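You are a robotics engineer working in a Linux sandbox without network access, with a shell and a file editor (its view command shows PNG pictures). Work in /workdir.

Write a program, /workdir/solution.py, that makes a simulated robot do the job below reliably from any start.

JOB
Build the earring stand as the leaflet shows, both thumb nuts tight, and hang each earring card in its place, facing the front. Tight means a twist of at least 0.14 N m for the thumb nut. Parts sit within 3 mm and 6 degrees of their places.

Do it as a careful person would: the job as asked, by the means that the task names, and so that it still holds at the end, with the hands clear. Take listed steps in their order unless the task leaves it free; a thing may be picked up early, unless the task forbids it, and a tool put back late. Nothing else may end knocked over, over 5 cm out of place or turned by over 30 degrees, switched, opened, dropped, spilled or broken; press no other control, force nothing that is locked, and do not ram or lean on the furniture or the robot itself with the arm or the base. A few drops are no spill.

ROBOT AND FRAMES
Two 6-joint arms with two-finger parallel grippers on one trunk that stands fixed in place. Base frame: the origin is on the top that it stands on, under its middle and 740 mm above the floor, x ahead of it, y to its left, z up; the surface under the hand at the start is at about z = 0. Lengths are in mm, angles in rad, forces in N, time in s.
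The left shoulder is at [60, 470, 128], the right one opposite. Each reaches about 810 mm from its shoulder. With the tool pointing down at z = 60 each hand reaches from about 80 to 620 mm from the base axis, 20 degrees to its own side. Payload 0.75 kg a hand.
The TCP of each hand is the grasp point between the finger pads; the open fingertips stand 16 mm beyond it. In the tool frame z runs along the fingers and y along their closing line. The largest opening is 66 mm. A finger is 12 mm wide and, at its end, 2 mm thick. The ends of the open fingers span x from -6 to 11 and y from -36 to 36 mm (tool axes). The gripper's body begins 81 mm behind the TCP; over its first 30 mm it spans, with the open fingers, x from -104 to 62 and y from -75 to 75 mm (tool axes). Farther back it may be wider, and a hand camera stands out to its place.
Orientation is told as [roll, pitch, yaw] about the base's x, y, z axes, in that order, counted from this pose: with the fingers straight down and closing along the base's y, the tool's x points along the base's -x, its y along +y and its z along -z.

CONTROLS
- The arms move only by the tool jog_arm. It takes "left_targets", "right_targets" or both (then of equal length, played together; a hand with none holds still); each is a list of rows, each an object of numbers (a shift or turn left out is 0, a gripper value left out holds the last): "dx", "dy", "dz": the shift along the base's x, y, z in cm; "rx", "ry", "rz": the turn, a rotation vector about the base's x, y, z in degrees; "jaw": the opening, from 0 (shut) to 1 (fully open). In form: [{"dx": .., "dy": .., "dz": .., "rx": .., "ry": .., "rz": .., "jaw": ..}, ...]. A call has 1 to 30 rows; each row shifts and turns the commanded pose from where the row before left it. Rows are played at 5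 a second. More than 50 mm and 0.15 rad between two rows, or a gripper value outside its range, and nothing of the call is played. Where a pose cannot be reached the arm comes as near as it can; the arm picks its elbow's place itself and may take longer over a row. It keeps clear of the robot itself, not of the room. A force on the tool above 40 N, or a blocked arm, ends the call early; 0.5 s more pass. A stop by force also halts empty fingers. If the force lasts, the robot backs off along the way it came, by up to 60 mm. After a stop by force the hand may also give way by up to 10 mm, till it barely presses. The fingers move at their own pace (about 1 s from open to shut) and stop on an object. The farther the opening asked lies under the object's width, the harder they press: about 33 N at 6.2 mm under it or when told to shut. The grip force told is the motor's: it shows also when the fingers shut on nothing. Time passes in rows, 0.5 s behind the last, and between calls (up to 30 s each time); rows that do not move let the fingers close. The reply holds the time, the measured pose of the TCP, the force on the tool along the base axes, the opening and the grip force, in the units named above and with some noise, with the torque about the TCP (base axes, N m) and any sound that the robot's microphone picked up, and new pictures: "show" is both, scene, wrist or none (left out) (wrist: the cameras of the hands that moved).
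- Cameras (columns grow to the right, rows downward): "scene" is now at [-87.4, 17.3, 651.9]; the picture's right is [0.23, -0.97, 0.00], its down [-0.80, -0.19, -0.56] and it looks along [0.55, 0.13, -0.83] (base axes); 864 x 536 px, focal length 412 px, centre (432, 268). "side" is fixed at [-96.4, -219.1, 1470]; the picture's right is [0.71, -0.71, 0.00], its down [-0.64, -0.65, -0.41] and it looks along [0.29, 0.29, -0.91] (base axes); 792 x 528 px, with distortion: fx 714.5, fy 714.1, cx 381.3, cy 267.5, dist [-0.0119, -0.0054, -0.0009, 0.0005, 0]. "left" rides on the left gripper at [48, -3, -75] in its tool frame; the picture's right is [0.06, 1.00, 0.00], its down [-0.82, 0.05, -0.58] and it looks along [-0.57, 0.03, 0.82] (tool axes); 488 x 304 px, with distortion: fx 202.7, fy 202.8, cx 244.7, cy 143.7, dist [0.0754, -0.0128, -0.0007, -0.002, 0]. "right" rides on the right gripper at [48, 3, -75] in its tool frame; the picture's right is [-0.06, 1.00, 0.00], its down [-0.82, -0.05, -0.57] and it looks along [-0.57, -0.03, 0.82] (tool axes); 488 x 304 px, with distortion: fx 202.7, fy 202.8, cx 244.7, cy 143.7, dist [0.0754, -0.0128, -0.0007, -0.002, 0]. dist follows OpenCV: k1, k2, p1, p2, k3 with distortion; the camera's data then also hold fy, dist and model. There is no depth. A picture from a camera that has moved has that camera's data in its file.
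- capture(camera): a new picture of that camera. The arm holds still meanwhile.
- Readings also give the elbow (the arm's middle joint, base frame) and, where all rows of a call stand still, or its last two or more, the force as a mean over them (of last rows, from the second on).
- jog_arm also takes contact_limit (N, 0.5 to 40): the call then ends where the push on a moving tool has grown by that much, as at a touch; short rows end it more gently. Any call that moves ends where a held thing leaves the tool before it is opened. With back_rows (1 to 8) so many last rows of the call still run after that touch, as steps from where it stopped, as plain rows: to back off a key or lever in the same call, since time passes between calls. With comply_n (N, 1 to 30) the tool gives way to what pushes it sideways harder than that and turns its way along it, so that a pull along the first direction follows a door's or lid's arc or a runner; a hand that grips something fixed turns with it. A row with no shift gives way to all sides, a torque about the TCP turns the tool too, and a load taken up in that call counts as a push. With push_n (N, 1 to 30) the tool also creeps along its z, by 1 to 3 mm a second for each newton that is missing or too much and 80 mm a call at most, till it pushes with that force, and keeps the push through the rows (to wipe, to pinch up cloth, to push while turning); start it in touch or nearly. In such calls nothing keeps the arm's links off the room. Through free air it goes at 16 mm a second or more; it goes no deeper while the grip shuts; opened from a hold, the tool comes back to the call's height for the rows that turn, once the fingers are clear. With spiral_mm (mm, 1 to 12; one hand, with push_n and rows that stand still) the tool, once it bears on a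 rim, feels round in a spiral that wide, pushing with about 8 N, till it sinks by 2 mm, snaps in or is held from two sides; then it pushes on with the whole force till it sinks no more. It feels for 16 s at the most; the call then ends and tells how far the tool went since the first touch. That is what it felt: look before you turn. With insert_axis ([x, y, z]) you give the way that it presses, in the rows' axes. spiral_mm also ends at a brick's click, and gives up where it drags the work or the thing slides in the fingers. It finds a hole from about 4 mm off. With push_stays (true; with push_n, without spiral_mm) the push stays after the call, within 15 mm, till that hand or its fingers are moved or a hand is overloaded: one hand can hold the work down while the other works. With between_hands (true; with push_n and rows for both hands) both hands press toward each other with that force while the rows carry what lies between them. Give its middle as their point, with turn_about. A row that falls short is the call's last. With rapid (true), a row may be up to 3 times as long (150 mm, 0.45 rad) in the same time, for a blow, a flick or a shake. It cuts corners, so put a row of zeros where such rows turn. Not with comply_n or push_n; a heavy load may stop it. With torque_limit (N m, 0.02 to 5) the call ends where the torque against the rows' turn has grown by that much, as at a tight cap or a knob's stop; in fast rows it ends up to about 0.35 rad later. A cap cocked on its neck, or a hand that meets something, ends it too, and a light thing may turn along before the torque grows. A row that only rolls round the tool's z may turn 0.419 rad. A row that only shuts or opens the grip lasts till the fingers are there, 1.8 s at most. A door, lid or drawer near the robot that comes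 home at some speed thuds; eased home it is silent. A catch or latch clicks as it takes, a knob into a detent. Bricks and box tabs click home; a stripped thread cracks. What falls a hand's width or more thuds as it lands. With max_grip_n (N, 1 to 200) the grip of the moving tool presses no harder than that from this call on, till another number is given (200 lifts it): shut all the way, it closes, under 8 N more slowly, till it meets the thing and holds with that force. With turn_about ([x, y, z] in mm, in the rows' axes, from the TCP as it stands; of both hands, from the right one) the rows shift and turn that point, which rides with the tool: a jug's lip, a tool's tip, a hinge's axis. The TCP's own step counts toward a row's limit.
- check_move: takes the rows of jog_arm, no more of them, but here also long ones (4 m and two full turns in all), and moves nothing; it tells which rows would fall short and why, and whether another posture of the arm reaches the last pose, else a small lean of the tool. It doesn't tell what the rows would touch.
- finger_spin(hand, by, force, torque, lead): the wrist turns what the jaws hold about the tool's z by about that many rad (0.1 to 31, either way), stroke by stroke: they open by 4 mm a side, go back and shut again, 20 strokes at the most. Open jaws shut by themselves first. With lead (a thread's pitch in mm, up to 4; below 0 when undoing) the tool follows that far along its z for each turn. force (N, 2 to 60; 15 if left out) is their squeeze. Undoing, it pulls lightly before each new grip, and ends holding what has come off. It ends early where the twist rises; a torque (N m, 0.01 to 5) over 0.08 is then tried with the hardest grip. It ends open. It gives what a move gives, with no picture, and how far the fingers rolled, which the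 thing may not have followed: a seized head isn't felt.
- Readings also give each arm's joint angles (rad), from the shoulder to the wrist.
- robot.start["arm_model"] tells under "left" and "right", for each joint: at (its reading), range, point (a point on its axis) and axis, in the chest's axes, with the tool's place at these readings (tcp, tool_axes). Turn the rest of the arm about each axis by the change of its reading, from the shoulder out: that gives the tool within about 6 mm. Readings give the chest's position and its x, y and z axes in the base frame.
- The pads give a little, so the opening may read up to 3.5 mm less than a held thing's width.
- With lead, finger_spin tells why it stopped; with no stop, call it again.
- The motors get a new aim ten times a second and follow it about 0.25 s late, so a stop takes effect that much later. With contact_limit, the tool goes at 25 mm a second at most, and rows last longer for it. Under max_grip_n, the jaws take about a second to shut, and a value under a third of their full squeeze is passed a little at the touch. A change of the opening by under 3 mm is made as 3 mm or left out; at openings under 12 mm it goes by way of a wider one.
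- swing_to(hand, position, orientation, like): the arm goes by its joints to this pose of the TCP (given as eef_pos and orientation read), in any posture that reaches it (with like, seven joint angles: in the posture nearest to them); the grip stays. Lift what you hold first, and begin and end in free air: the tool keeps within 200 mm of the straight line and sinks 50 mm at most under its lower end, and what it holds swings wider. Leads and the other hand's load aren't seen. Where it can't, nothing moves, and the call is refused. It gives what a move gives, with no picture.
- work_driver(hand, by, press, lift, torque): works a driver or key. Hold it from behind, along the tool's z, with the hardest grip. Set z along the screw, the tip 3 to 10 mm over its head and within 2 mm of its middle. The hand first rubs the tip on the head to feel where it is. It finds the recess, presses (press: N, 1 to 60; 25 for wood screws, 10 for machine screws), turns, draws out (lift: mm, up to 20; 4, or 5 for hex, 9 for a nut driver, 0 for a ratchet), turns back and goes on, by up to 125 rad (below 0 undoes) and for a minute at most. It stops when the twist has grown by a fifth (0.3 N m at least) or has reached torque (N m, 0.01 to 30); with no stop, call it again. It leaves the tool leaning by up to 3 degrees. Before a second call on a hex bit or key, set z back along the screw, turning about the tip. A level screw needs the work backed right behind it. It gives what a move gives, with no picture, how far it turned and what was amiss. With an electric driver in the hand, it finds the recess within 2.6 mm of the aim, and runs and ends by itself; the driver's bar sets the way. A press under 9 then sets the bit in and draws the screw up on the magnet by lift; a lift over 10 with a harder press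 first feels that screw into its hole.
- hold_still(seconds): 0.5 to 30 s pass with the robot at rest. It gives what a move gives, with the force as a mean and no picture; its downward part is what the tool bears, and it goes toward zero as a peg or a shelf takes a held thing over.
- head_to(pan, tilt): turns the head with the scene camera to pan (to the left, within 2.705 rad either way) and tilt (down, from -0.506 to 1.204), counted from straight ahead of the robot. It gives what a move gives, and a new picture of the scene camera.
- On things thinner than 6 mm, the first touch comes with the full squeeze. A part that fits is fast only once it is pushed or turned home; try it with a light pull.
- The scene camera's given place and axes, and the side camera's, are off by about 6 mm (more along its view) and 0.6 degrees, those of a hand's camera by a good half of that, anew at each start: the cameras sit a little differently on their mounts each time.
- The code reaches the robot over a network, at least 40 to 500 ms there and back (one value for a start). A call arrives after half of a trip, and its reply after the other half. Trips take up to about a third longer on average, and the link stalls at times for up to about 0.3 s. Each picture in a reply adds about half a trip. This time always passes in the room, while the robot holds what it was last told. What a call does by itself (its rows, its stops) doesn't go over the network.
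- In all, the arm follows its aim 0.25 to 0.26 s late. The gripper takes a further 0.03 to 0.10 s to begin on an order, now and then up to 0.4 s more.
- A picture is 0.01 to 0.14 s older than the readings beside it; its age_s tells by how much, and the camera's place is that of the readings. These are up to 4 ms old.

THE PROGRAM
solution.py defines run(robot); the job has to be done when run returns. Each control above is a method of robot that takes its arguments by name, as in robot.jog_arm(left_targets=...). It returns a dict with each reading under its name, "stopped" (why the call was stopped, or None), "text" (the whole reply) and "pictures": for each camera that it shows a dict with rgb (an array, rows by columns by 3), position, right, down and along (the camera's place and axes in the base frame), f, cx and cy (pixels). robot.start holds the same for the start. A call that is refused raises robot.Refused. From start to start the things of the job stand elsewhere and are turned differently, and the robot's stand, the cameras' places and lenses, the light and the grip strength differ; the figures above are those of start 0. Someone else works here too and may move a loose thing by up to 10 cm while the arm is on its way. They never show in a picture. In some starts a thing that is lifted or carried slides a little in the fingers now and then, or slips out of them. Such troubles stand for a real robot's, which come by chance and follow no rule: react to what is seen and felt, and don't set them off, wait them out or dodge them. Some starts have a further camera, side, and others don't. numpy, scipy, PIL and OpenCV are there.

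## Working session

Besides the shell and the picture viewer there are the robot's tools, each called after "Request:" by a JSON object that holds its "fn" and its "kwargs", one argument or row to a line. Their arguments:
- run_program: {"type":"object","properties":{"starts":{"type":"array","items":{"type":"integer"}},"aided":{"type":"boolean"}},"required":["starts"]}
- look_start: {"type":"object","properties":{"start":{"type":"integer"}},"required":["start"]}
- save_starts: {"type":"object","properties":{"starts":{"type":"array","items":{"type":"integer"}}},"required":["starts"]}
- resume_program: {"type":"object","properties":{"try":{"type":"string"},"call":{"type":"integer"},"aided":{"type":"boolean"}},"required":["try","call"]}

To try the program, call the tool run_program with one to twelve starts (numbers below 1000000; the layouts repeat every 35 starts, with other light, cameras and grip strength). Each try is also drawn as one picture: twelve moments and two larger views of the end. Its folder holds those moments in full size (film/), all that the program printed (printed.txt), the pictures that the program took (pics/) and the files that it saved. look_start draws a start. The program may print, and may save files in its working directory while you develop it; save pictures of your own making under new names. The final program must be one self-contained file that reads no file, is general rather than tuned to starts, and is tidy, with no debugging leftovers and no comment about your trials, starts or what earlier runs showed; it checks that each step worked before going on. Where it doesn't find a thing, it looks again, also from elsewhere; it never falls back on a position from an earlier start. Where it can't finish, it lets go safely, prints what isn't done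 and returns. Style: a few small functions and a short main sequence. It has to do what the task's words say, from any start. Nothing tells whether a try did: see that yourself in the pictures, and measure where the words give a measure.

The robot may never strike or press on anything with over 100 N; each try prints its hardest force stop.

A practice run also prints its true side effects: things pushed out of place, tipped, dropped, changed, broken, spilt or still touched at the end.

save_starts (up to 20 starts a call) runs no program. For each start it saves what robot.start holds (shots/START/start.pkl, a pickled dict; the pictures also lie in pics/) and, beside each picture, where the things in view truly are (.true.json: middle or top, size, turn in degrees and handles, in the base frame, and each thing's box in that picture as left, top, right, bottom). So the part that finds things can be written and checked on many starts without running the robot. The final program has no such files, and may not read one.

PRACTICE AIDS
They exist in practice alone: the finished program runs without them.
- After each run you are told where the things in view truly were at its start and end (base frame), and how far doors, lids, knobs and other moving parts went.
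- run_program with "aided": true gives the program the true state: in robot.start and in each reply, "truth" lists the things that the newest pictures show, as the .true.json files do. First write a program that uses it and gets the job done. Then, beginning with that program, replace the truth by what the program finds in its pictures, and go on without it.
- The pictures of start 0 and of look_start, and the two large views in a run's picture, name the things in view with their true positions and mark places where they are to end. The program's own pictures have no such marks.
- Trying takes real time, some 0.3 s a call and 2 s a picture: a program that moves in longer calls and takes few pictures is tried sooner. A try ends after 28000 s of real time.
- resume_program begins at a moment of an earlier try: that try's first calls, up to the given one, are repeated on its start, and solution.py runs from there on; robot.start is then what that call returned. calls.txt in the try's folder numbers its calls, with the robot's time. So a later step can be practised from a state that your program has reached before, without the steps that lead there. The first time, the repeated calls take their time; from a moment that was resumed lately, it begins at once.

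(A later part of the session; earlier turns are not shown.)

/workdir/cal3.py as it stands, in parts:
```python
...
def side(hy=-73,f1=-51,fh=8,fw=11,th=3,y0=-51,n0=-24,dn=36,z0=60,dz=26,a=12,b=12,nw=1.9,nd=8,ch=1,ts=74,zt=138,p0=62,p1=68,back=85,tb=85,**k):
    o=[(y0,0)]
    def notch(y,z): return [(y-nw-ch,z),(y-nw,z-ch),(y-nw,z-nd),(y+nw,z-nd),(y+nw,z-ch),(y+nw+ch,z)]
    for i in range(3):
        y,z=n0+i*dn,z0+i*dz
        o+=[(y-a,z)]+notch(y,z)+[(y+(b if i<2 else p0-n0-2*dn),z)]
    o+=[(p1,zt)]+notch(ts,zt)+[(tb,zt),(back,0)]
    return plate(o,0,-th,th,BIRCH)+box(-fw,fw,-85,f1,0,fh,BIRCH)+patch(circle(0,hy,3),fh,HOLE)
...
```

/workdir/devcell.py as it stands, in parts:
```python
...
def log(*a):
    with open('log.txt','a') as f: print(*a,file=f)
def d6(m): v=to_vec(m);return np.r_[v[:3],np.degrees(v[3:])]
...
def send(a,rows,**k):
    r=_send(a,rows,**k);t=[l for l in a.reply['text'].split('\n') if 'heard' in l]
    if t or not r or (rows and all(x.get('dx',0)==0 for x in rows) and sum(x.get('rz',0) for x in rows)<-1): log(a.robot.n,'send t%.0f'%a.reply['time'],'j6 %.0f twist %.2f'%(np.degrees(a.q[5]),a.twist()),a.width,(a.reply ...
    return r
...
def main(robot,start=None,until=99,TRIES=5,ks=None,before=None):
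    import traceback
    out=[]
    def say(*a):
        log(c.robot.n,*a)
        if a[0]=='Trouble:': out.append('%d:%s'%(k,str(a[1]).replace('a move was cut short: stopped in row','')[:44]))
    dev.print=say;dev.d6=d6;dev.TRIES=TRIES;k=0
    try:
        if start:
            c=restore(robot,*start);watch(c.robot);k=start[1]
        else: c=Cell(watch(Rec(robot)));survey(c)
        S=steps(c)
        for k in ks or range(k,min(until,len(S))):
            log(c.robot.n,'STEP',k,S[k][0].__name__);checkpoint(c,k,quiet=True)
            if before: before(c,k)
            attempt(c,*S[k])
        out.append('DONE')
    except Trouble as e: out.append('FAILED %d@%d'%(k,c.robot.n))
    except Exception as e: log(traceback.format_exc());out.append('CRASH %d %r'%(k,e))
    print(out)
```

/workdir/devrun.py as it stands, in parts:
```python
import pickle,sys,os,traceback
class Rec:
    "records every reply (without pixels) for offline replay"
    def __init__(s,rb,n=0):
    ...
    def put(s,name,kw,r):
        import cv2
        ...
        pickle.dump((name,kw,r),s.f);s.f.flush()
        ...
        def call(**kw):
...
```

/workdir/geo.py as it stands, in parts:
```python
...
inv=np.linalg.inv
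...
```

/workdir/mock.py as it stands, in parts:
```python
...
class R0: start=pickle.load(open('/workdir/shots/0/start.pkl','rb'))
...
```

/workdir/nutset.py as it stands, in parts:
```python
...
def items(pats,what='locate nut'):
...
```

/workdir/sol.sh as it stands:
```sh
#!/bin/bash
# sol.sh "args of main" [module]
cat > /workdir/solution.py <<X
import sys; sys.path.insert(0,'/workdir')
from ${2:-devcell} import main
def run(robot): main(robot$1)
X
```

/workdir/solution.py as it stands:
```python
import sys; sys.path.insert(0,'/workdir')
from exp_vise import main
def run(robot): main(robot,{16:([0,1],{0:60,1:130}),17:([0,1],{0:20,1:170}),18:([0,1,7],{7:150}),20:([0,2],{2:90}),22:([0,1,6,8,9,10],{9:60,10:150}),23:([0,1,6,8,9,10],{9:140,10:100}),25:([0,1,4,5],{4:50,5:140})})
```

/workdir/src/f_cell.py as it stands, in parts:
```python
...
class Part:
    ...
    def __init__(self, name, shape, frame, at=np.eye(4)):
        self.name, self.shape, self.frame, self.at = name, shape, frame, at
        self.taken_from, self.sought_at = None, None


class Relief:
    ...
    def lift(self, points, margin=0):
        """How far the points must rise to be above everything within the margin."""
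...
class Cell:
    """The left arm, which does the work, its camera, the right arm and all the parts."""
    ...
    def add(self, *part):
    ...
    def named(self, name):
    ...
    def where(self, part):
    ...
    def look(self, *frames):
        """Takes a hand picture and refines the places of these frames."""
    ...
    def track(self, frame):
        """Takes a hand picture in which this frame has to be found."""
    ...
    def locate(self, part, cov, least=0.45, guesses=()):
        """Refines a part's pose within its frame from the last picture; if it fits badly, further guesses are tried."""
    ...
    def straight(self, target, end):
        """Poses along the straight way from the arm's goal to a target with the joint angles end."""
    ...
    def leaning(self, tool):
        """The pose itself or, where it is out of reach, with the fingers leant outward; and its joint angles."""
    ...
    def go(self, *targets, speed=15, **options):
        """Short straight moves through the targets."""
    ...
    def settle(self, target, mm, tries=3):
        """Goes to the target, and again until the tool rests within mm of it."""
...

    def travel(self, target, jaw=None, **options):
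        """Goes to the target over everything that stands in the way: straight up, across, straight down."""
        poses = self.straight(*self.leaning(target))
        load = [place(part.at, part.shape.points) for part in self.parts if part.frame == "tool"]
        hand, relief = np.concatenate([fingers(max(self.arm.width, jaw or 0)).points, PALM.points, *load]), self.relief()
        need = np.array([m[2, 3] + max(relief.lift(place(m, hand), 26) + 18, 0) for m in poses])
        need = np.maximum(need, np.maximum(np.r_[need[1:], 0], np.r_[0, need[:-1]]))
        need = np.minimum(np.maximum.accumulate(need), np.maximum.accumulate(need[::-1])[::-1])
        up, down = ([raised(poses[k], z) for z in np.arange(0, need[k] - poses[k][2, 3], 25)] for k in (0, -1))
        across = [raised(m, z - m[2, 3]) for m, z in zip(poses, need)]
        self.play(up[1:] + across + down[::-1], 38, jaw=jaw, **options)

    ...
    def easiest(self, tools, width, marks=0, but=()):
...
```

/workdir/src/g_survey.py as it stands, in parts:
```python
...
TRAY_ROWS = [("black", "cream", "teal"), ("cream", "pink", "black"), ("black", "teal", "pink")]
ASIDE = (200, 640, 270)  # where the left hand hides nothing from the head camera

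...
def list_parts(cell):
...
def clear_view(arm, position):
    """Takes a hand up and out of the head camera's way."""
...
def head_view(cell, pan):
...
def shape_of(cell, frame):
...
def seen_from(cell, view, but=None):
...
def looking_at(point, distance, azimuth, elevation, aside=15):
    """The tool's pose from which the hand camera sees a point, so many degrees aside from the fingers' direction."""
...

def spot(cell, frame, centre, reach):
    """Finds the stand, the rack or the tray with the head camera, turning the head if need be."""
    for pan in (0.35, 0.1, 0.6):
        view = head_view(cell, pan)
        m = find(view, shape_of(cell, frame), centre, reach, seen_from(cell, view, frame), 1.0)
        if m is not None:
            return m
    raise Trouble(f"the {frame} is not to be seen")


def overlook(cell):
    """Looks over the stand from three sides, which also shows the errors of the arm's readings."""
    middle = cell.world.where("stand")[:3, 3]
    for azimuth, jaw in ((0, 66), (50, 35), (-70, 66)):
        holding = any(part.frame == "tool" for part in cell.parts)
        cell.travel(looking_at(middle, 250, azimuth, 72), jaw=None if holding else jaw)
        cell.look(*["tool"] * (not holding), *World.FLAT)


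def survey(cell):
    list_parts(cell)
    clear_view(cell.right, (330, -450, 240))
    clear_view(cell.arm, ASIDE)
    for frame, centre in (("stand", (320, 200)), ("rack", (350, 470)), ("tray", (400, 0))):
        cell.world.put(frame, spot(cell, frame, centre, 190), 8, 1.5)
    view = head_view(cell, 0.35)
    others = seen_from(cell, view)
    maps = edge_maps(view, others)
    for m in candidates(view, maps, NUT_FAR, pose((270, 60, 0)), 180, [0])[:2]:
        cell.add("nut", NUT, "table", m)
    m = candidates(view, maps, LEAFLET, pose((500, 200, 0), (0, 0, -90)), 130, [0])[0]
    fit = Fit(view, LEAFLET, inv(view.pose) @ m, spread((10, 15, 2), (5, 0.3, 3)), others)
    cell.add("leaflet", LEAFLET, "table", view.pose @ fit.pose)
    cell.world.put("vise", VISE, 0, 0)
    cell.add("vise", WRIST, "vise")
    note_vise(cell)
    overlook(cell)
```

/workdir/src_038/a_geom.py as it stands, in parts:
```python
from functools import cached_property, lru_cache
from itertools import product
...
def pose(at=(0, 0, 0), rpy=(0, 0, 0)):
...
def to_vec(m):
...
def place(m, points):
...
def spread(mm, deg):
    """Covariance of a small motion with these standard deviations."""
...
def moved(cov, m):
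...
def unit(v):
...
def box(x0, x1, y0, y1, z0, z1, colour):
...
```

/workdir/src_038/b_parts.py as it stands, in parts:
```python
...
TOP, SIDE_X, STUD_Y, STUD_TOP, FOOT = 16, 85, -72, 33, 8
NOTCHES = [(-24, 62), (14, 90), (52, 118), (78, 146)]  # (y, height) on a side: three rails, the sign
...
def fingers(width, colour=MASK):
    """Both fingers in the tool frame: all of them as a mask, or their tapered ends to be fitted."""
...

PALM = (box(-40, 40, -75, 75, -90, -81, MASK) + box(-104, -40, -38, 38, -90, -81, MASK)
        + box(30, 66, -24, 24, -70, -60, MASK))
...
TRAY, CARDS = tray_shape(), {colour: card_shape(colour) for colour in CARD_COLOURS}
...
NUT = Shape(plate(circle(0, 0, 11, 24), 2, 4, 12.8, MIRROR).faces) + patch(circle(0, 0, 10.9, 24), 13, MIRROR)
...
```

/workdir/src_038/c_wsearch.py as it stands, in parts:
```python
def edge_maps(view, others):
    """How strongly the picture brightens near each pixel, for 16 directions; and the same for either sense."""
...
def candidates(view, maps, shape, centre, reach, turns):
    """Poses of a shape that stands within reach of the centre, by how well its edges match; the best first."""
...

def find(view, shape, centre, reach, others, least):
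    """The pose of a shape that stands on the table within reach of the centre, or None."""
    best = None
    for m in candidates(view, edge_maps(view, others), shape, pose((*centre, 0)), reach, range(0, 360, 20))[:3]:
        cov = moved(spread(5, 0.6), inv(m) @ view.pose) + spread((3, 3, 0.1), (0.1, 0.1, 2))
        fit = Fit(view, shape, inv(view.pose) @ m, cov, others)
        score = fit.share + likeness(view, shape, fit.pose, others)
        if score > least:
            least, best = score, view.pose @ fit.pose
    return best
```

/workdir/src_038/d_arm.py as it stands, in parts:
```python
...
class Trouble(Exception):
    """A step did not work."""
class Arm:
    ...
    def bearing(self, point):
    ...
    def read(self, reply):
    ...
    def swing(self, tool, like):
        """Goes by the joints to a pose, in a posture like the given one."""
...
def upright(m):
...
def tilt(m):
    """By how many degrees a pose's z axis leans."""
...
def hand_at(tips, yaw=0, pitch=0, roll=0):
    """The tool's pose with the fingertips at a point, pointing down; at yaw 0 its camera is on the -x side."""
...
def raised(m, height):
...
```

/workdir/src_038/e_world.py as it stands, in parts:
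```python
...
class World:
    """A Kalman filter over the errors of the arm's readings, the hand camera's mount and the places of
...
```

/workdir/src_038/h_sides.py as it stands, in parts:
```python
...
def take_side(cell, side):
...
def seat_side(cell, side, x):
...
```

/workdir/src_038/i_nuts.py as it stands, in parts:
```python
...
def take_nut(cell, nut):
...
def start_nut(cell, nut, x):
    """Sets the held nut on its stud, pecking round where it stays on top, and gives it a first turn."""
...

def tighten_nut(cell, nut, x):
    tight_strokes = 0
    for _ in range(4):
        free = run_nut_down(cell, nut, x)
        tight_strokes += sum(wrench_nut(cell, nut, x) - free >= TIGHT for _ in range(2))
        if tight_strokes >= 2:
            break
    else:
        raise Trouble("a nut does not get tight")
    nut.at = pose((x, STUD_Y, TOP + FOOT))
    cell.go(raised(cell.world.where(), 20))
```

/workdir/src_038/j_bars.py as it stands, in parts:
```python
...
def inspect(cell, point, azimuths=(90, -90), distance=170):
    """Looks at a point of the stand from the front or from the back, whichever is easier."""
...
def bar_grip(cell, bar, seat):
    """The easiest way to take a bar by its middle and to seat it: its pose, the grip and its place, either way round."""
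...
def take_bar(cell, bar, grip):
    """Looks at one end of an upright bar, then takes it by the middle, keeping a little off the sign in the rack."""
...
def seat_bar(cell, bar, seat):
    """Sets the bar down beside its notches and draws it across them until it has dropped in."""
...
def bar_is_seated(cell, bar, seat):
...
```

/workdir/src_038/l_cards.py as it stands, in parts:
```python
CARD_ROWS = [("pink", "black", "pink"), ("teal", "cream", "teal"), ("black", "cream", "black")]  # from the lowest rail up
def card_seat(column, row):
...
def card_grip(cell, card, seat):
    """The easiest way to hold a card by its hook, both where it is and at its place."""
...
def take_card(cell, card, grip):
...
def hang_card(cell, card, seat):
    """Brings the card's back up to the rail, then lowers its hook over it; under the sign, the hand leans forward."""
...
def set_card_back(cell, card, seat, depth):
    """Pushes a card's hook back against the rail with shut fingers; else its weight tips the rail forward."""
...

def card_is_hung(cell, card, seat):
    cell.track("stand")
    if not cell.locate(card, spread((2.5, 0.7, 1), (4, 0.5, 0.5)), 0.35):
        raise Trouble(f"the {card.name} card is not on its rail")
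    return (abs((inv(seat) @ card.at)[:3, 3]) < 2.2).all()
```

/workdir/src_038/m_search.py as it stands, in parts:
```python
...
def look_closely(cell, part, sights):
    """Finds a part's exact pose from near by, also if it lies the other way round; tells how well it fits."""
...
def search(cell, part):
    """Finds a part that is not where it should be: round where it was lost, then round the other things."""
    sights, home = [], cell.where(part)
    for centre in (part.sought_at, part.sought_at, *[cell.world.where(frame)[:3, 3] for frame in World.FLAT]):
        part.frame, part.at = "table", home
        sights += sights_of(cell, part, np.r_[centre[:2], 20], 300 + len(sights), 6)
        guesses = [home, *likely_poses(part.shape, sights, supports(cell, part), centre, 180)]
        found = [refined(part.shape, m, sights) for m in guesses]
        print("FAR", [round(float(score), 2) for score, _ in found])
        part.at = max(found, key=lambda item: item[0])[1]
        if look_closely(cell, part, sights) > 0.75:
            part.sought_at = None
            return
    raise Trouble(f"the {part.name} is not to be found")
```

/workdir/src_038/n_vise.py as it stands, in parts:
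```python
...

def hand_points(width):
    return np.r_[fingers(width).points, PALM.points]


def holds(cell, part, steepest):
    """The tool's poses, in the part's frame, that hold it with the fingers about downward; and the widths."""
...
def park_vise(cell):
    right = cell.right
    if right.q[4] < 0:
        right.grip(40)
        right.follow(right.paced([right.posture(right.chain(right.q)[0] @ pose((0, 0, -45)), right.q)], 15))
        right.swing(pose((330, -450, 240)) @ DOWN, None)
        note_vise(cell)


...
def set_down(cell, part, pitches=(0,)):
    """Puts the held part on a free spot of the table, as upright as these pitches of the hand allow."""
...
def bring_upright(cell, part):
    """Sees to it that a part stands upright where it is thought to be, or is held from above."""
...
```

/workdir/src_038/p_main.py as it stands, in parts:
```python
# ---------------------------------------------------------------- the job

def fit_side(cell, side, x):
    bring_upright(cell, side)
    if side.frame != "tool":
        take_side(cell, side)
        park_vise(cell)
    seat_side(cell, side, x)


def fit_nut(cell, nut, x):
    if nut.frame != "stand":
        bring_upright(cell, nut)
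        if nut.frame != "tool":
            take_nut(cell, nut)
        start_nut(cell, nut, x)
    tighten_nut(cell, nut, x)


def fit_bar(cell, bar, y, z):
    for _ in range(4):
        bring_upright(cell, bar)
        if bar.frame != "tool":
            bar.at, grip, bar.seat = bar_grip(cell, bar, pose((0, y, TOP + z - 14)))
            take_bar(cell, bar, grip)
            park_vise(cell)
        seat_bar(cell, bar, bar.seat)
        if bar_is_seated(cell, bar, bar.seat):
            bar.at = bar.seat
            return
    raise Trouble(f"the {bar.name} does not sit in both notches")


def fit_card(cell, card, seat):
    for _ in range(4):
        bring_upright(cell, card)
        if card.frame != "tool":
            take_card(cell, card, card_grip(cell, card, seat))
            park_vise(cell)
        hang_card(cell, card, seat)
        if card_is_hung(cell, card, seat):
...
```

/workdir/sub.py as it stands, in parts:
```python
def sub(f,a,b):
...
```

```bash
cd /workdir && export OMP_NUM_THREADS=1 OPENBLAS_NUM_THREADS=1 && python3 - <<'X'
from sub import sub
sub('f_cell.py','''    def travel(self, target, jaw=None, **options):
        """Goes to the target over everything that stands in the way: straight up, across, straight down."""
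        poses = self.straight(*self.leaning(target))
        load = [place(part.at, part.shape.points) for part in self.parts if part.frame == "tool"]
        hand, relief = np.concatenate([fingers(max(self.arm.width, jaw or 0)).points, PALM.points, *load]), self.relief()
        need = np.array([m[2, 3] + max(relief.lift(place(m, hand), 26) + 18, 0) for m in poses])
''','''    def held(self):
        return [part for part in self.parts if part.frame == "tool"]

    def cleared(self, poses, width=0):
        """These poses, raised as far as the hand and its load need to be well above everything."""
        load = [place(part.at, part.shape.points) for part in self.held()]
        hand, relief = np.concatenate([hand_points(max(self.arm.width, width)), *load]), self.relief()
        return [raised(m, max(relief.lift(place(m, hand), 26) + 18, 0)) for m in poses]

    def travel(self, target, jaw=None, **options):
        """Goes to the target over everything that stands in the way: straight up, across, straight down."""
        poses = self.straight(*self.leaning(target))
        need = np.array(self.cleared(poses, jaw or 0))[:, 2, 3]
''')
sub('n_vise.py','''def hand_points(width):
    return np.r_[fingers(width).points, PALM.points]


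''','')
sub('b_parts.py','''PALM = (box(''','''def hand_points(width):
    return np.r_[fingers(width).points, PALM.points]


PALM = (box(''')
sub('c_wsearch.py','''def find(view, shape, centre, reach, others, least):
    """The pose of a shape that stands on the table within reach of the centre, or None."""
    best = None
    for m in candidates(view, edge_maps(view, others), shape, pose((*centre, 0)), reach, range(0, 360, 20))[:3]:''','''def find(view, shape, centre, reach, turns, others):
    """The pose of a shape that stands on the table within reach of the centre, or None."""
    best, least = None, 1.0
    for m in candidates(view, edge_maps(view, others), shape, centre, reach, turns)[:3]:''')
sub('g_survey.py','''def spot(cell, frame, centre, reach):
    """Finds the stand, the rack or the tray with the head camera, turning the head if need be."""
    for pan in (0.35, 0.1, 0.6):
        view = head_view(cell, pan)
        m = find(view, shape_of(cell, frame), centre, reach, seen_from(cell, view, frame), 1.0)
        if m is not None:
            return m
    raise Trouble(f"the {frame} is not to be seen")


def overlook(cell):
    """Looks over the stand from three sides, which also shows the errors of the arm's readings."""
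    middle = cell.world.where("stand")[:3, 3]
    for azimuth, jaw in ((0, 66), (50, 35), (-70, 66)):
        holding = any(part.frame == "tool" for part in cell.parts)
        cell.travel(looking_at(middle, 250, azimuth, 72), jaw=None if holding else jaw)
        cell.look(*["tool"] * (not holding), *World.FLAT)
''','''def spot(cell, frame, centre):
    """Finds the stand, the rack or the tray with the head camera, turning the head and seeking wider if need be."""
    for pan, reach in ((0.35, 190), (0.1, 260), (0.6, 260)):
        view = head_view(cell, pan)
        m = find(view, shape_of(cell, frame), pose(centre), reach, range(0, 360, 20), seen_from(cell, view, frame))
        if m is not None:
            return cell.world.put(frame, m, 8, 1.5)
    raise Trouble(f"the {frame} is not to be seen")


def overlook(cell):
    """Looks over the stand from three sides, which also shows the errors of the arm's readings."""
    empty = not cell.held()
    for azimuth, jaw in ((0, 66), (50, 35), (-70, 66)):
        view = looking_at(cell.world.where("stand")[:3, 3], 250, azimuth, 72)
        cell.travel(*cell.cleared([view], 66), jaw=jaw if empty else None)
        cell.look(*["tool"] * empty, *World.FLAT)


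def look_round(cell):
    """Takes the hand out of the way and looks whether the stand, the rack or the tray has been moved."""
    cell.travel(pose(ASIDE) @ DOWN)
    view = head_view(cell, 0.35)
    for frame in World.FLAT:
        known = cell.world.where(frame)
        m = find(view, shape_of(cell, frame), known, 130, range(-40, 41, 20), seen_from(cell, view, frame))
        if m is not None and norm(to_vec(inv(known) @ m) / (22, 22, 99, 1, 1, 0.1)) > 1:
            print("MOVED", frame, d6(inv(known) @ m).round())
            cell.world.put(frame, m, 8, 1.5)
            cell.travel(*cell.cleared([looking_at(m[:3, 3], 250, np.degrees(cell.arm.bearing(m[:3, 3])), 65)]))
            cell.look(frame)
    overlook(cell)
''')
sub('g_survey.py','''    for frame, centre in (("stand", (320, 200)), ("rack", (350, 470)), ("tray", (400, 0))):
        cell.world.put(frame, spot(cell, frame, centre, 190), 8, 1.5)
''','''    for frame, centre in (("stand", (320, 200, 0)), ("rack", (350, 470, 0)), ("tray", (400, 0, 0))):
        spot(cell, frame, centre)
''')
sub('l_cards.py','''def card_is_hung(cell, card, seat):
    cell.track("stand")
    if not cell.locate(card, spread((2.5, 0.7, 1), (4, 0.5, 0.5)), 0.35):
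        raise Trouble(f"the {card.name} card is not on its rail")
    return (abs((inv(seat) @ card.at)[:3, 3]) < 2.2).all()''','''def card_is_hung(cell, card, seat):
    """Whether the last picture shows the card in its place."""
    seen = cell.locate(card, spread((2.5, 0.7, 1), (4, 0.5, 0.5)), 0.35)
    return seen and (abs((inv(seat) @ card.at)[:3, 3]) < (2.2, 4, 2.5)).all()''')
open('src/j_bars.py','a').write('''


def straighten_sign(cell, sign):
    """The sign can stay leaning in its notches; a grip on its top sets it upright."""
    for _ in range(4):
        sign.at = sign.seat
        inspect(cell, place(sign.seat, (0, 0, 20)))
        seen = cell.locate(sign, moved(spread((1, 0.5, 0.5), (4, 0.3, 0.3)), pose((0, 0, 6))))
        if seen and tilt(sign.at) < 3.5:
            return
        grips = [sign.seat @ hand_at((0, 0, 39), yaw, pitch) for yaw in (0, 180) for pitch in (0, -10, 10, -20, 20)]
        stand = cell.world.where("stand")
        grip = inv(stand) @ cell.easiest([stand @ grip for grip in grips], 20, [0, 1, 1, 2, 2] * 2, [sign])
        cell.travel(raised(stand @ grip, 20), jaw=20)
        cell.track("stand")
        cell.settle(cell.world.where("stand") @ grip, 1)
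        cell.arm.grip(0)
        cell.arm.grip(20)
        cell.go(raised(cell.world.where(), 20))
    raise Trouble("the sign does not stand upright")
''')
open('src/p_main.py','w').write('''# ---------------------------------------------------------------- the job

def fit_side(cell, side, x):
    bring_upright(cell, side)
    if side.frame != "tool":
        take_side(cell, side)
        park_vise(cell)
    seat_side(cell, side, x)


def fit_nut(cell, nut, x):
    if nut.frame != "stand":
        bring_upright(cell, nut)
        if nut.frame != "tool":
            take_nut(cell, nut)
        start_nut(cell, nut, x)
    if not tighten_nut(cell, nut, x):
        print("Not done: a thumb nut slips in the fingers before it is tight")


def fit_bar(cell, bar, y, z):
    for _ in range(4):
        bring_upright(cell, bar)
        if bar.frame != "tool":
            bar.at, grip, bar.seat = bar_grip(cell, bar, pose((0, y, TOP + z - 14)))
            take_bar(cell, bar, grip)
            park_vise(cell)
        seat_bar(cell, bar, bar.seat)
        if bar_is_seated(cell, bar, bar.seat):
            bar.at = bar.seat
            return
    raise Trouble(f"the {bar.name} does not sit in both notches")


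def fit_card(cell, card):
    for _ in range(4):
        bring_upright(cell, card)
        if card.frame != "tool":
            take_card(cell, card, card_grip(cell, card, card.seat))
            park_vise(cell)
        hang_card(cell, card, card.seat)
        cell.track("stand")
        if card_is_hung(cell, card, card.seat):
            return
    raise Trouble(f"the {card.name} card does not hang in its place")


def straighten_row(cell, cards, depth=4):
    for card in cards:
        set_card_back(cell, card, card.seat, depth)


def check_row(cell, cards):
    """Sees to it that a row of cards hangs in place and straight."""
    for depth in (5.5, 7, 7, 7):
        inspect(cell, place(cards[1].seat, (0, 0, -15)), (90,))
        amiss = [card for card in cards if not card_is_hung(cell, card, card.seat)]
        for card in amiss[:]:
            inspect(cell, place(card.seat, (0, 0, -15)), (90,), 145)
            amiss.remove(card) if card_is_hung(cell, card, card.seat) else attempt(cell, fit_card, card)
        if not amiss and np.median([tilt(card.at) for card in cards]) < 3.5:
            return
        straighten_row(cell, cards, depth)
    raise Trouble("a row of cards does not hang straight")


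def regroup(cell, part):
    """After a trouble: notes whether the part is still in a hand, and where to look for it if not."""
    here = cell.world.where()[:3, 3]
    if part and part.frame == "tool" and cell.arm.width < 0.5:
        part.frame, part.at = part.taken_from
        back = cell.middle(part) - here
        part.sought_at = here + unit(back) * min(norm(back), 110)
    cell.go(cell.world.where() @ pose((0, 0, -25)))
    cell.right.grip(0 if cell.right.width < 10 else cell.right.width)
    if 0.5 < cell.right.width < 10:
        look_closely(cell, part, [])
        return
    cell.travel(pose((300, 300, 300)) @ DOWN)
    park_vise(cell)
    look_round(cell)
    if part and part.frame != "tool" and part.sought_at is None and (part.name, part.frame) != ("nut", "stand"):
        part.sought_at = cell.middle(part)


class Failure(Exception):
    """A step has been tried as often as is of use."""


def attempt(cell, step, *arguments):
    """Does a step; after a trouble, takes stock and tries again."""
    part = arguments[0] if arguments and isinstance(arguments[0], Part) else None
    for k in range(TRIES):
        try:
            if k:
                regroup(cell, part)
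            return step(cell, *arguments)
        except (Trouble, cell.robot.Refused) as trouble:
            reason = trouble
            print("Trouble:", trouble)
    raise Failure(reason)


def let_go(cell):
    """Puts down what the hands hold and takes them out of the way."""
    for part in cell.held():
        set_down(cell, part)
    cell.travel(pose(ASIDE) @ DOWN, jaw=66)
    if 0.5 < cell.right.width < 10:
        cell.right.swing(pose((220, -20, 230)) @ DOWN, None)
        cell.right.send([row(np.r_[0, 0, -10, 0, 0, 0])] * 20, contact_limit=4)
        cell.right.grip(66)
        clear_view(cell.right, PARKED)
    park_vise(cell)


def steps(cell):
    """The job in the leaflet's order: what each step is called, its function and its arguments."""
    sides, sign, cards = (SIDE_X, -SIDE_X), cell.named("sign")[0], {colour: cell.named(colour) for colour in CARDS}
    rows = {k: [cards[colour].pop(0) for colour in CARD_ROWS[k]] for k in (2, 1, 0)}
    job = [*[("a side", fit_side, side, x) for side, x in zip(cell.named("side"), sides)],
           *[("a thumb nut", fit_nut, nut, x) for nut, x in zip(cell.named("nut"), sides)],
           *[("a " + bar.name, fit_bar, bar, y, z) for bar, (y, z) in zip(cell.named("rail") + [sign], NOTCHES)],
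           ("fetching the tray", fetch_tray)]
    for k, hung in rows.items():
        for column, card in enumerate(hung):
            card.seat = card_seat(column, k)
            job.append((f"a {card.name} card", fit_card, card))
        job += [("straightening a row", straighten_row, hung), ("checking a row", check_row, hung)]
        job += [("checking the sign", straighten_sign, sign)] * (k == 2)
    job += [("putting the tray back", return_tray), *[("checking a row", check_row, rows[k]) for k in (2, 1)]]
    return job + [("checking the sign", straighten_sign, sign), ("clearing the hands", let_go)]


def run(robot):
    cell, job = Cell(robot), [("the whole job",)]
    try:
        survey(cell)
        job = steps(cell)
        while job:
            attempt(cell, *job[0][1:])
            job.pop(0)
    except (Trouble, Failure, robot.Refused) as reason:
        print(f"Not done: {', '.join(step[0] for step in job)} ({reason})")
        with suppress(Trouble, robot.Refused):
            let_go(cell)
''')
sub('a_geom.py','from functools import','from contextlib import suppress\nfrom functools import')
sub('i_nuts.py','''def tighten_nut(cell, nut, x):
    tight_strokes = 0''','''def tighten_nut(cell, nut, x):
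    """Tells whether two strokes have reached the twist that is asked for."""
    tight_strokes = 0''')
sub('i_nuts.py','''            break
    else:
        raise Trouble("a nut does not get tight")
    nut.at = pose((x, STUD_Y, TOP + FOOT))
    cell.go(raised(cell.world.where(), 20))''','''            break
    nut.at = pose((x, STUD_Y, TOP + FOOT))
    cell.go(raised(cell.world.where(), 20))
    return tight_strokes >= 2''')
sub('g_survey.py','''ASIDE = (200, 640, 270)  # where the left hand hides nothing from the head camera''','''ASIDE, PARKED = (200, 640, 270), (330, -450, 240)  # where the left and the right hand are out of the way''')
sub('g_survey.py','clear_view(cell.right, (330, -450, 240))','clear_view(cell.right, PARKED)')
sub('n_vise.py','right.swing(pose((330, -450, 240)) @ DOWN, None)','right.swing(pose(PARKED) @ DOWN, None)')
sub('f_cell.py','self.taken_from, self.sought_at = None, None','self.seat, self.taken_from, self.sought_at = None, None, None')
s=open('devcell.py').read()
s=s.replace("log(c.robot.n,'STEP',k,S[k][0].__name__)","log(c.robot.n,'STEP',k,S[k][1].__name__)").replace("attempt(c,*S[k])","attempt(c,*S[k][1:])").replace("except Trouble as e: out.append('FAILED","except (Trouble,Failure) as e: out.append('FAILED")
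s=s.replace("        if a[0]=='Trouble:'","        if a[0].startswith('Not done'): out.append(a[0])\n        if a[0]=='Trouble:'")
open('devcell.py','w').write(s)
X
python3 - <<'X'
import sys;sys.path.insert(0,'/workdir')
from mock import *
c=Cell(R0);list_parts(c)
for _ in range(2): c.add('nut',NUT,'table')
print([(k,s[1].__name__) for k,s in enumerate(steps(c))])
X
tail -5 runs/035_start7/calls.txt; grep STEP runs/035_start7/log.txt | tail -3; cat tilts.py
```

```text
[(0, 'fit_side'), (1, 'fit_side'), (2, 'fit_nut'), (3, 'fit_nut'), (4, 'fit_bar'), (5, 'fit_bar'), (6, 'fit_bar'), (7, 'fit_bar'), (8, 'fetch_tray'), (9, 'fit_card'), (10, 'fit_card'), (11, 'fit_card'), (12, 'straighten_row'), (13, 'check_row'), (14, 'straighten_sign'), (15, 'fit_card'), (16, 'fit_card'), (17, 'fit_card'), (18, 'straighten_row'), (19, 'check_row'), (20, 'fit_card'), (21, 'fit_card'), (22, 'fit_card'), (23, 'straighten_row'), (24, 'check_row'), (25, 'return_tray'), (26, 'check_row'), (27, 'check_row'), (28, 'straighten_sign'), (29, 'let_go')]
518 985.2 s jog_arm
519 988.5 s jog_arm
520 988.7 s capture
521 992.4 s jog_arm
522 992.6 s capture
493 STEP 20 straighten_row
512 STEP 21 return_tray
520 STEP 22 inspect
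from dev import *
from devrun import load
for d in sorted(glob.glob('runs/%s_*'%sys.argv[1])):
    L=load(d);last=[r['truth'] for r in L if r.get('truth')][-1]
    print(d[5:],'bars',[b for a,b in sorted((t['centre'][2],t['tilt']) for t in last if t['name'] in('card rail','stall sign'))],
      'cards',[[t['tilt'] for t in last if t['name']=='earring card' and abs(t['centre'][2]-61-28*row)<5] for row in range(3)])
```

```bash
cd /workdir && export OMP_NUM_THREADS=1 OPENBLAS_NUM_THREADS=1 && cat > judge.py <<'X'
"deviation of every part from its seat, from a truth list"
from dev import *
def judge(T):
    by=lambda n:[t for t in T if t['name']==n]
    if not by('earring stand base'): return 'no base'
    b=by('earring stand base')[0];S=inv(pose(b['centre'][:2]+[0],(0,0,b['yaw'])))
    seats={'stepped side':[(x,2,84) for x in (-85,85)],'card rail':[(0,y,z+12) for y,z in NOTCHES[:3]],'stall sign':[(0,78,171)],
           'earring card':[(52*k,y-2,z-1) for y,z in NOTCHES[:3] for k in (-1,0,1)]}
    out=[]
    for n,P in seats.items():
        L=by(n)
        if not L: out.append(n[-4:]+' none');continue
        C=place(S,[t['centre'] for t in L]);e=[];ti=[]
        for p in P:
            k=norm(C-p,axis=1).argmin();e.append(C[k]-p);ti.append(L[k]['tilt'])
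        e=np.array(e);out.append('%s %.1f/%d'%(n[-4:],norm(e,axis=1).max(),max(ti)))
    return ' '.join(out)
if __name__=='__main__':
    from devrun import load
    for d in sorted(glob.glob('runs/%s_*'%sys.argv[1])):
        L=load(d);print(d[5:],judge(max([r['truth'] for r in L[-12:] if r.get('truth')][::-1],key=len)))
X
python3 judge.py 035; python3 - <<'X'
s=open('/workdir/devcell.py').read()
s=s.replace("    print(out)","""    try:
        import judge
        out.append(judge.judge(c.robot.capture(camera='scene').get('truth') or []))
    except Exception as e: out.append(repr(e))
    print(out)""")
open('/workdir/devcell.py','w').write(s)
X
./sol.sh ",None,99,5"
```

```text
035_start13 side 0.3/0 rail 1.1/0 sign 0.6/0 card 45.8/1
035_start28 side 1.3/0 rail 1.2/0 sign 1.3/0 card 2.0/1
035_start29 side 150.8/98 rail 240.5/12 sign 354.5/7 card 249.7/2
035_start30 side 0.4/0 rail 1.6/7 sign 4.2/3 card 72.7/7
035_start31 side 0.6/0 rail 0.7/3 sign 0.1/0 card 48.7/5
035_start32 side 1.6/0 rail 1.5/0 sign 0.8/7 card 68.6/3
035_start33 side 1.0/0 rail 0.7/0 sign 0.5/0 card 3.0/3
035_start34 side 0.6/0 rail 0.8/0 sign 0.4/0 card 46.1/1
035_start7 side 0.4/0 rail 0.9/0 sign 1.3/7 card 2.7/2
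035_start9 side 1.5/0 rail 1.3/0 sign 1.2/0 card 2.1/3
```

```bash
cd /workdir && export OMP_NUM_THREADS=1 OPENBLAS_NUM_THREADS=1 && python3 - <<'X'
from dev import *
from devrun import load
for d in ('035_start28','035_start33','035_start7','035_start9','031_start3','031_start5'):
    L=load('runs/'+d);T=max([r['truth'] for r in L[-12:] if r.get('truth')][::-1],key=len)
    by=lambda n:[t for t in T if t['name']==n]
    b=by('earring stand base')[0];S=inv(pose(b['centre'][:2]+[0],(0,0,b['yaw'])))
    C=place(S,[t['centre'] for t in by('earring card')]);P=np.array([(52*k,y,z-1) for y,z in NOTCHES[:3] for k in (-1,0,1)])
    print(d,b['yaw'],' '.join('%.1f,%.1f,%.0f/%d'%(*(C[norm(C-p,axis=1).argmin()]-p),by('earring card')[norm(C-p,axis=1).argmin()]['tilt']) for p in P))
print(by('earring card')[0],b)
X
cat start0/pics/000_scene.json | head -30; ls start0/pics shots/0
```

```text
035_start28 88.0 -1.2,-0.9,0/0 -1.1,-1.1,0/0 -0.1,-0.2,0/0 -0.5,-0.8,0/1 -0.5,-1.0,0/1 -0.5,-0.2,0/1 0.2,-0.8,0/1 -1.8,-1.0,0/1 0.2,-0.1,0/1
035_start33 -103.0 -2.0,0.2,0/1 0.5,-0.5,0/1 0.9,-0.7,0/0 1.6,0.0,0/1 0.7,0.5,0/1 0.2,0.1,0/1 2.0,0.1,0/3 1.4,-0.4,0/1 0.6,0.2,0/1
035_start7 -86.0 0.2,-0.4,0/0 -1.7,0.1,0/0 0.5,0.3,0/0 -1.2,-0.3,0/2 2.0,-0.1,0/1 -0.9,-0.5,0/1 0.4,-1.3,0/1 0.6,-0.9,0/1 1.7,-0.6,0/1
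035_start9 -89.0 -0.4,-1.1,0/1 1.6,-1.0,0/0 -1.4,-1.9,0/0 -0.8,-0.1,0/1 -0.8,-1.0,0/1 0.2,-0.9,0/1 0.9,-1.1,0/3 0.9,-1.0,0/2 -0.1,-1.9,0/1
031_start3 -92.0 -0.2,0.2,0/7 -1.2,-0.1,0/7 -0.1,-1.2,0/7 -1.5,0.1,0/7 -0.5,-0.0,0/7 0.5,-0.2,0/7 -0.8,-0.8,0/7 -0.8,-1.0,0/7 0.2,-0.1,0/7
031_start5 -2.0 1.8,-0.8,0/2 0.8,0.0,0/1 0.9,-0.2,0/1 1.5,-0.8,0/6 1.5,-0.9,0/4 0.5,0.8,0/4 -3.8,-0.9,0/3 2.2,0.1,0/3 2.2,-0.1,0/3
{'name': 'earring card', 'centre': [273.0, 186.0, 61.0], 'size': [36.0, 12.0, 50.0], 'yaw': -1.0, 'tilt': 2, 'foot_top_z': [36.0, 86.0]} {'name': 'earring stand base', 'centre': [324.0, 209.0, 18.0], 'size': [208.0, 180.0, 35.0], 'yaw': -2.0, 'tilt': 0, 'foot_top_z': [0.0, 35.0]}
{"position": [-87.4, 17.3, 651.9], "right": [0.2316, -0.9728, 0.0], "down": [-0.8035, -0.1913, -0.5637], "along": [0.5484, 0.1305, -0.826], "f": 412.1, "cx": 432.0, "cy": 268.0, "age_s": 0.038}shots/0:
pics
start.pkl

start0/pics:
000_left.json
000_left.png
000_right.json
000_right.png
000_scene.json
000_scene.png
000_side.json
000_side.png
```

```bash
cd /workdir && export OMP_NUM_THREADS=1 OPENBLAS_NUM_THREADS=1 && cat > t52.py <<'X'
from dev import *
from devrun import load
import re
num=lambda s:np.array([float(x) for x in re.findall(r'-?\d+\.?\d*',s)])
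R=[]
for d in sys.argv[1:]:
    L=load('runs/'+d);T=max([r['truth'] for r in L[-12:] if r.get('truth')][::-1],key=len)
    by=lambda n:[t for t in T if t['name']==n]
    b=by('earring stand base')[0];S=inv(pose(b['centre'][:2]+[0],(0,0,b['yaw'])));C=place(S,[t['centre'] for t in by('earring card')])
    P=[np.array((52*k,y,z-1)) for y,z in NOTCHES[2::-1] for k in (-1,0,1)]
    steps_=open('runs/%s/log.txt'%d).read().split('STEP')
    for p,s in zip(P,[s for s in steps_ if 'fit_card' in s[:20]]):
        l=s.split('\n');g=[i for i,x in enumerate(l) if 'grip (13' in x]
        if not g: continue
        e=num(l[g[-1]-1].split('err')[1])[:3];e0=num(l[g[-1]-2].split('err')[1])[:3];lo=[x for x in l[g[-1]:] if 'locate' in x]
        t=[x for x in l[:g[-1]] if 'locate' in x and 'tool' in x]
        if lo: R.append(((S[:3,:3]@e0)[0],(S[:3,:3]@e)[0],num(lo[0].split('[')[1])[0],(C[norm(C-p,axis=1).argmin()]-p)[0],'True' in t[-1],num(t[-1].split('[')[1])[0]))
R=np.array(R);R=R[abs(R[:,3])<5];print(len(R),'sd settle, lowered, located, true',R[:,:4].std(0).round(2),'located-lowered',(R[:,2]-R[:,1]).std().round(2),'true-located',(R[:,3]-R[:,2]).std().round(2))
print('held located',R[:,4].mean(),(R[:,2]-R[:,1])[R[:,4]>0].std(),(R[:,2]-R[:,1])[R[:,4]==0].std())
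X
python3 t52.py 035_start28 035_start33 035_start7 035_start9 035_start13 035_start34 035_start31
```

```text
Traceback (most recent call last):
  File "/workdir/t52.py", line 15, in <module>
    e=num(l[g[-1]-1].split('err')[1])[:3];e0=num(l[g[-1]-2].split('err')[1])[:3];lo=[x for x in l[g[-1]:] if 'locate' in x]
          ~~~~~~~~~~~~~~~~~~~~~~~^^^
IndexError: list index out of range
```

```bash
cd /workdir && export OMP_NUM_THREADS=1 OPENBLAS_NUM_THREADS=1 && sed -i "s/        e=num(l\[g\[-1\]-1\].split('err')\[1\])\[:3\];e0=num(l\[g\[-1\]-2\].split('err')\[1\])\[:3\];/        E=[x for x in l[:g[-1]] if 'err' in x];e=num(E[-1].split('err')[1])[:3];e0=num(E[-2].split('err')[1])[:3];/" t52.py && python3 t52.py 035_start28 035_start33 035_start7 035_start9 035_start13 035_start34 035_start31; python3 lg.py 035:33 385 402
```

```text
56 sd settle, lowered, located, true [0.57 0.71 0.96 0.97] located-lowered 0.67 true-located 0.45
held located 1.0 0.6707600156008469 nan
385 t746 r18 [381 196 210] err [0.2 0 1] [-0.1 0.1 -0.2] F [2.5 -0.2 0.2] w 66.0 
386 ob stand 0.76 [0.3 1.7 0.2] [0.2 0 -0.1] 
386 lo rail stand True 0.79/154 [0.8 0.6 1.1 -1.7 -0.2 0.2] 
386 STEP 7 fit_bar 
387 t749 r10 [325 433 90] err [0.7 -1.6 -0.5] [0.2 -0.1 -0.1] F [0.5 0.0 1.2] w 10.8 
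388 ob rack 0.56 [-0.3 -0.4 0] [0 0.1 0] 
388 ob rack 0.56 [-0.3 -0.5 0] [0 0.1 0] 
388 ob rack 0.56 [-0.3 -0.4 0] [0 0.1 0] 
388 lo sign rack True 0.82/121 [0 -1.5 0 -2 0 0] 
389 t752 r6 [380 428 91] err [0.5 0.1 -0.1] [-0.1 0.1 0.2] F [-1.3 -0.2 -0.5] w 10.8 
390 ob rack 0.69 [-0.3 -0.3 0.1] [0 0.1 0] 
391 t753 r1 [380 428 90] err [-0.1 -0.3 -0.3] [0 -0.1 0.3] F [2.5 0.1 -0.8] w 10.8 
392 t755 r4 [379 427 60] err [-0.8 -0.8 -0.4] [0 -0.2 -0.2] F [0.2 0.4 0.1] w 10.8 
394 t757 r3 [378 428 81] err [-0.4 0.6 0.1] [0.1 -0.2 0.2] F [0.6 -0.1 -1.3] w 1.8 
395 t762 r15 [454 215 217] err [-0.5 1 -0.1] [-0.3 0 0.2] F [-2.2 2.1 -1.6] w 1.8 
396 ob stand 0.76 [0.6 -0.6 -0.8] [-0.1 0 0.1] 
397 t764 r5 [447 176 212] err [0.1 0.7 0.3] [-0.1 0.1 0.1] F [-2.4 1.4 -1.0] w 1.8 
398 ob stand 0.74 [-0.2 -0.2 -0.5] [0 0 0] 
399 t766 r1 [447 175 209] err [0.4 -0.5 2.7] [-0.3 -0.1 0] F [3.2 -1.4 1.0] w 1.8 
400 t767 r1 [447 175 208] err [0.5 -0.2 1.8] [-0.3 -0.1 0] F [1.3 -1.6 1.5] w 1.8 
401 t770 r14 [448 175 194] err [0.9 -0.6 1.1] [0 0.1 0.1] F [2.5 -1.8 2.9] w 1.8 
402 t777 r27 [443 176 186] err [0.3 -0.2 2] [-0.3 -0.3 -0.1] F [-1.3 1.1 3.9] w 1.8 
numpy/_core/_methods.py:222: RuntimeWarning: Degrees of freedom <= 0 for slice
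  ret = _var(a, axis=axis, dtype=dtype, out=out, ddof=ddof,
numpy/_core/_methods.py:180: RuntimeWarning: invalid value encountered in divide
  arrmean = um.true_divide(arrmean, div, out=arrmean,
numpy/_core/_methods.py:214: RuntimeWarning: invalid value encountered in scalar divide
  ret = ret.dtype.type(ret / rcount)
```

```bash
cd /workdir && export OMP_NUM_THREADS=1 OPENBLAS_NUM_THREADS=1 && sed -i 's/(52\*k,y-2,z-1)/(52*k,y-.5,z-1)/' judge.py && python3 - <<'X'
from sub import sub
sub('l_cards.py','def card_is_hung(cell, card, seat):','def card_is_hung(cell, card, seat, aside=2.2):')
sub('l_cards.py','< (2.2, 4, 2.5)','< (aside, 4, 2.5)')
sub('p_main.py','''        if card_is_hung(cell, card, card.seat):
            return''','''        if card_is_hung(cell, card, card.seat, 1.9):
            return''')
sub('m_search.py','''    sights, home = [], cell.where(part)
''','''    sights, home, best = [], cell.where(part), (0.75, None)
''')
sub('m_search.py','''        if look_closely(cell, part, sights) > 0.75:
            part.sought_at = None
            return
    raise Trouble(f"the {part.name} is not to be found")''','''        best = max(best, (look_closely(cell, part, sights), cell.where(part)), key=lambda item: item[0])
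        if best[0] > 0.9:
            break
    if best[1] is None:
        raise Trouble(f"the {part.name} is not to be found")
    cell.world.put("stray", best[1], 2, 2)
    part.sought_at = None''')
import dev
X
```

```text
(no output)
```

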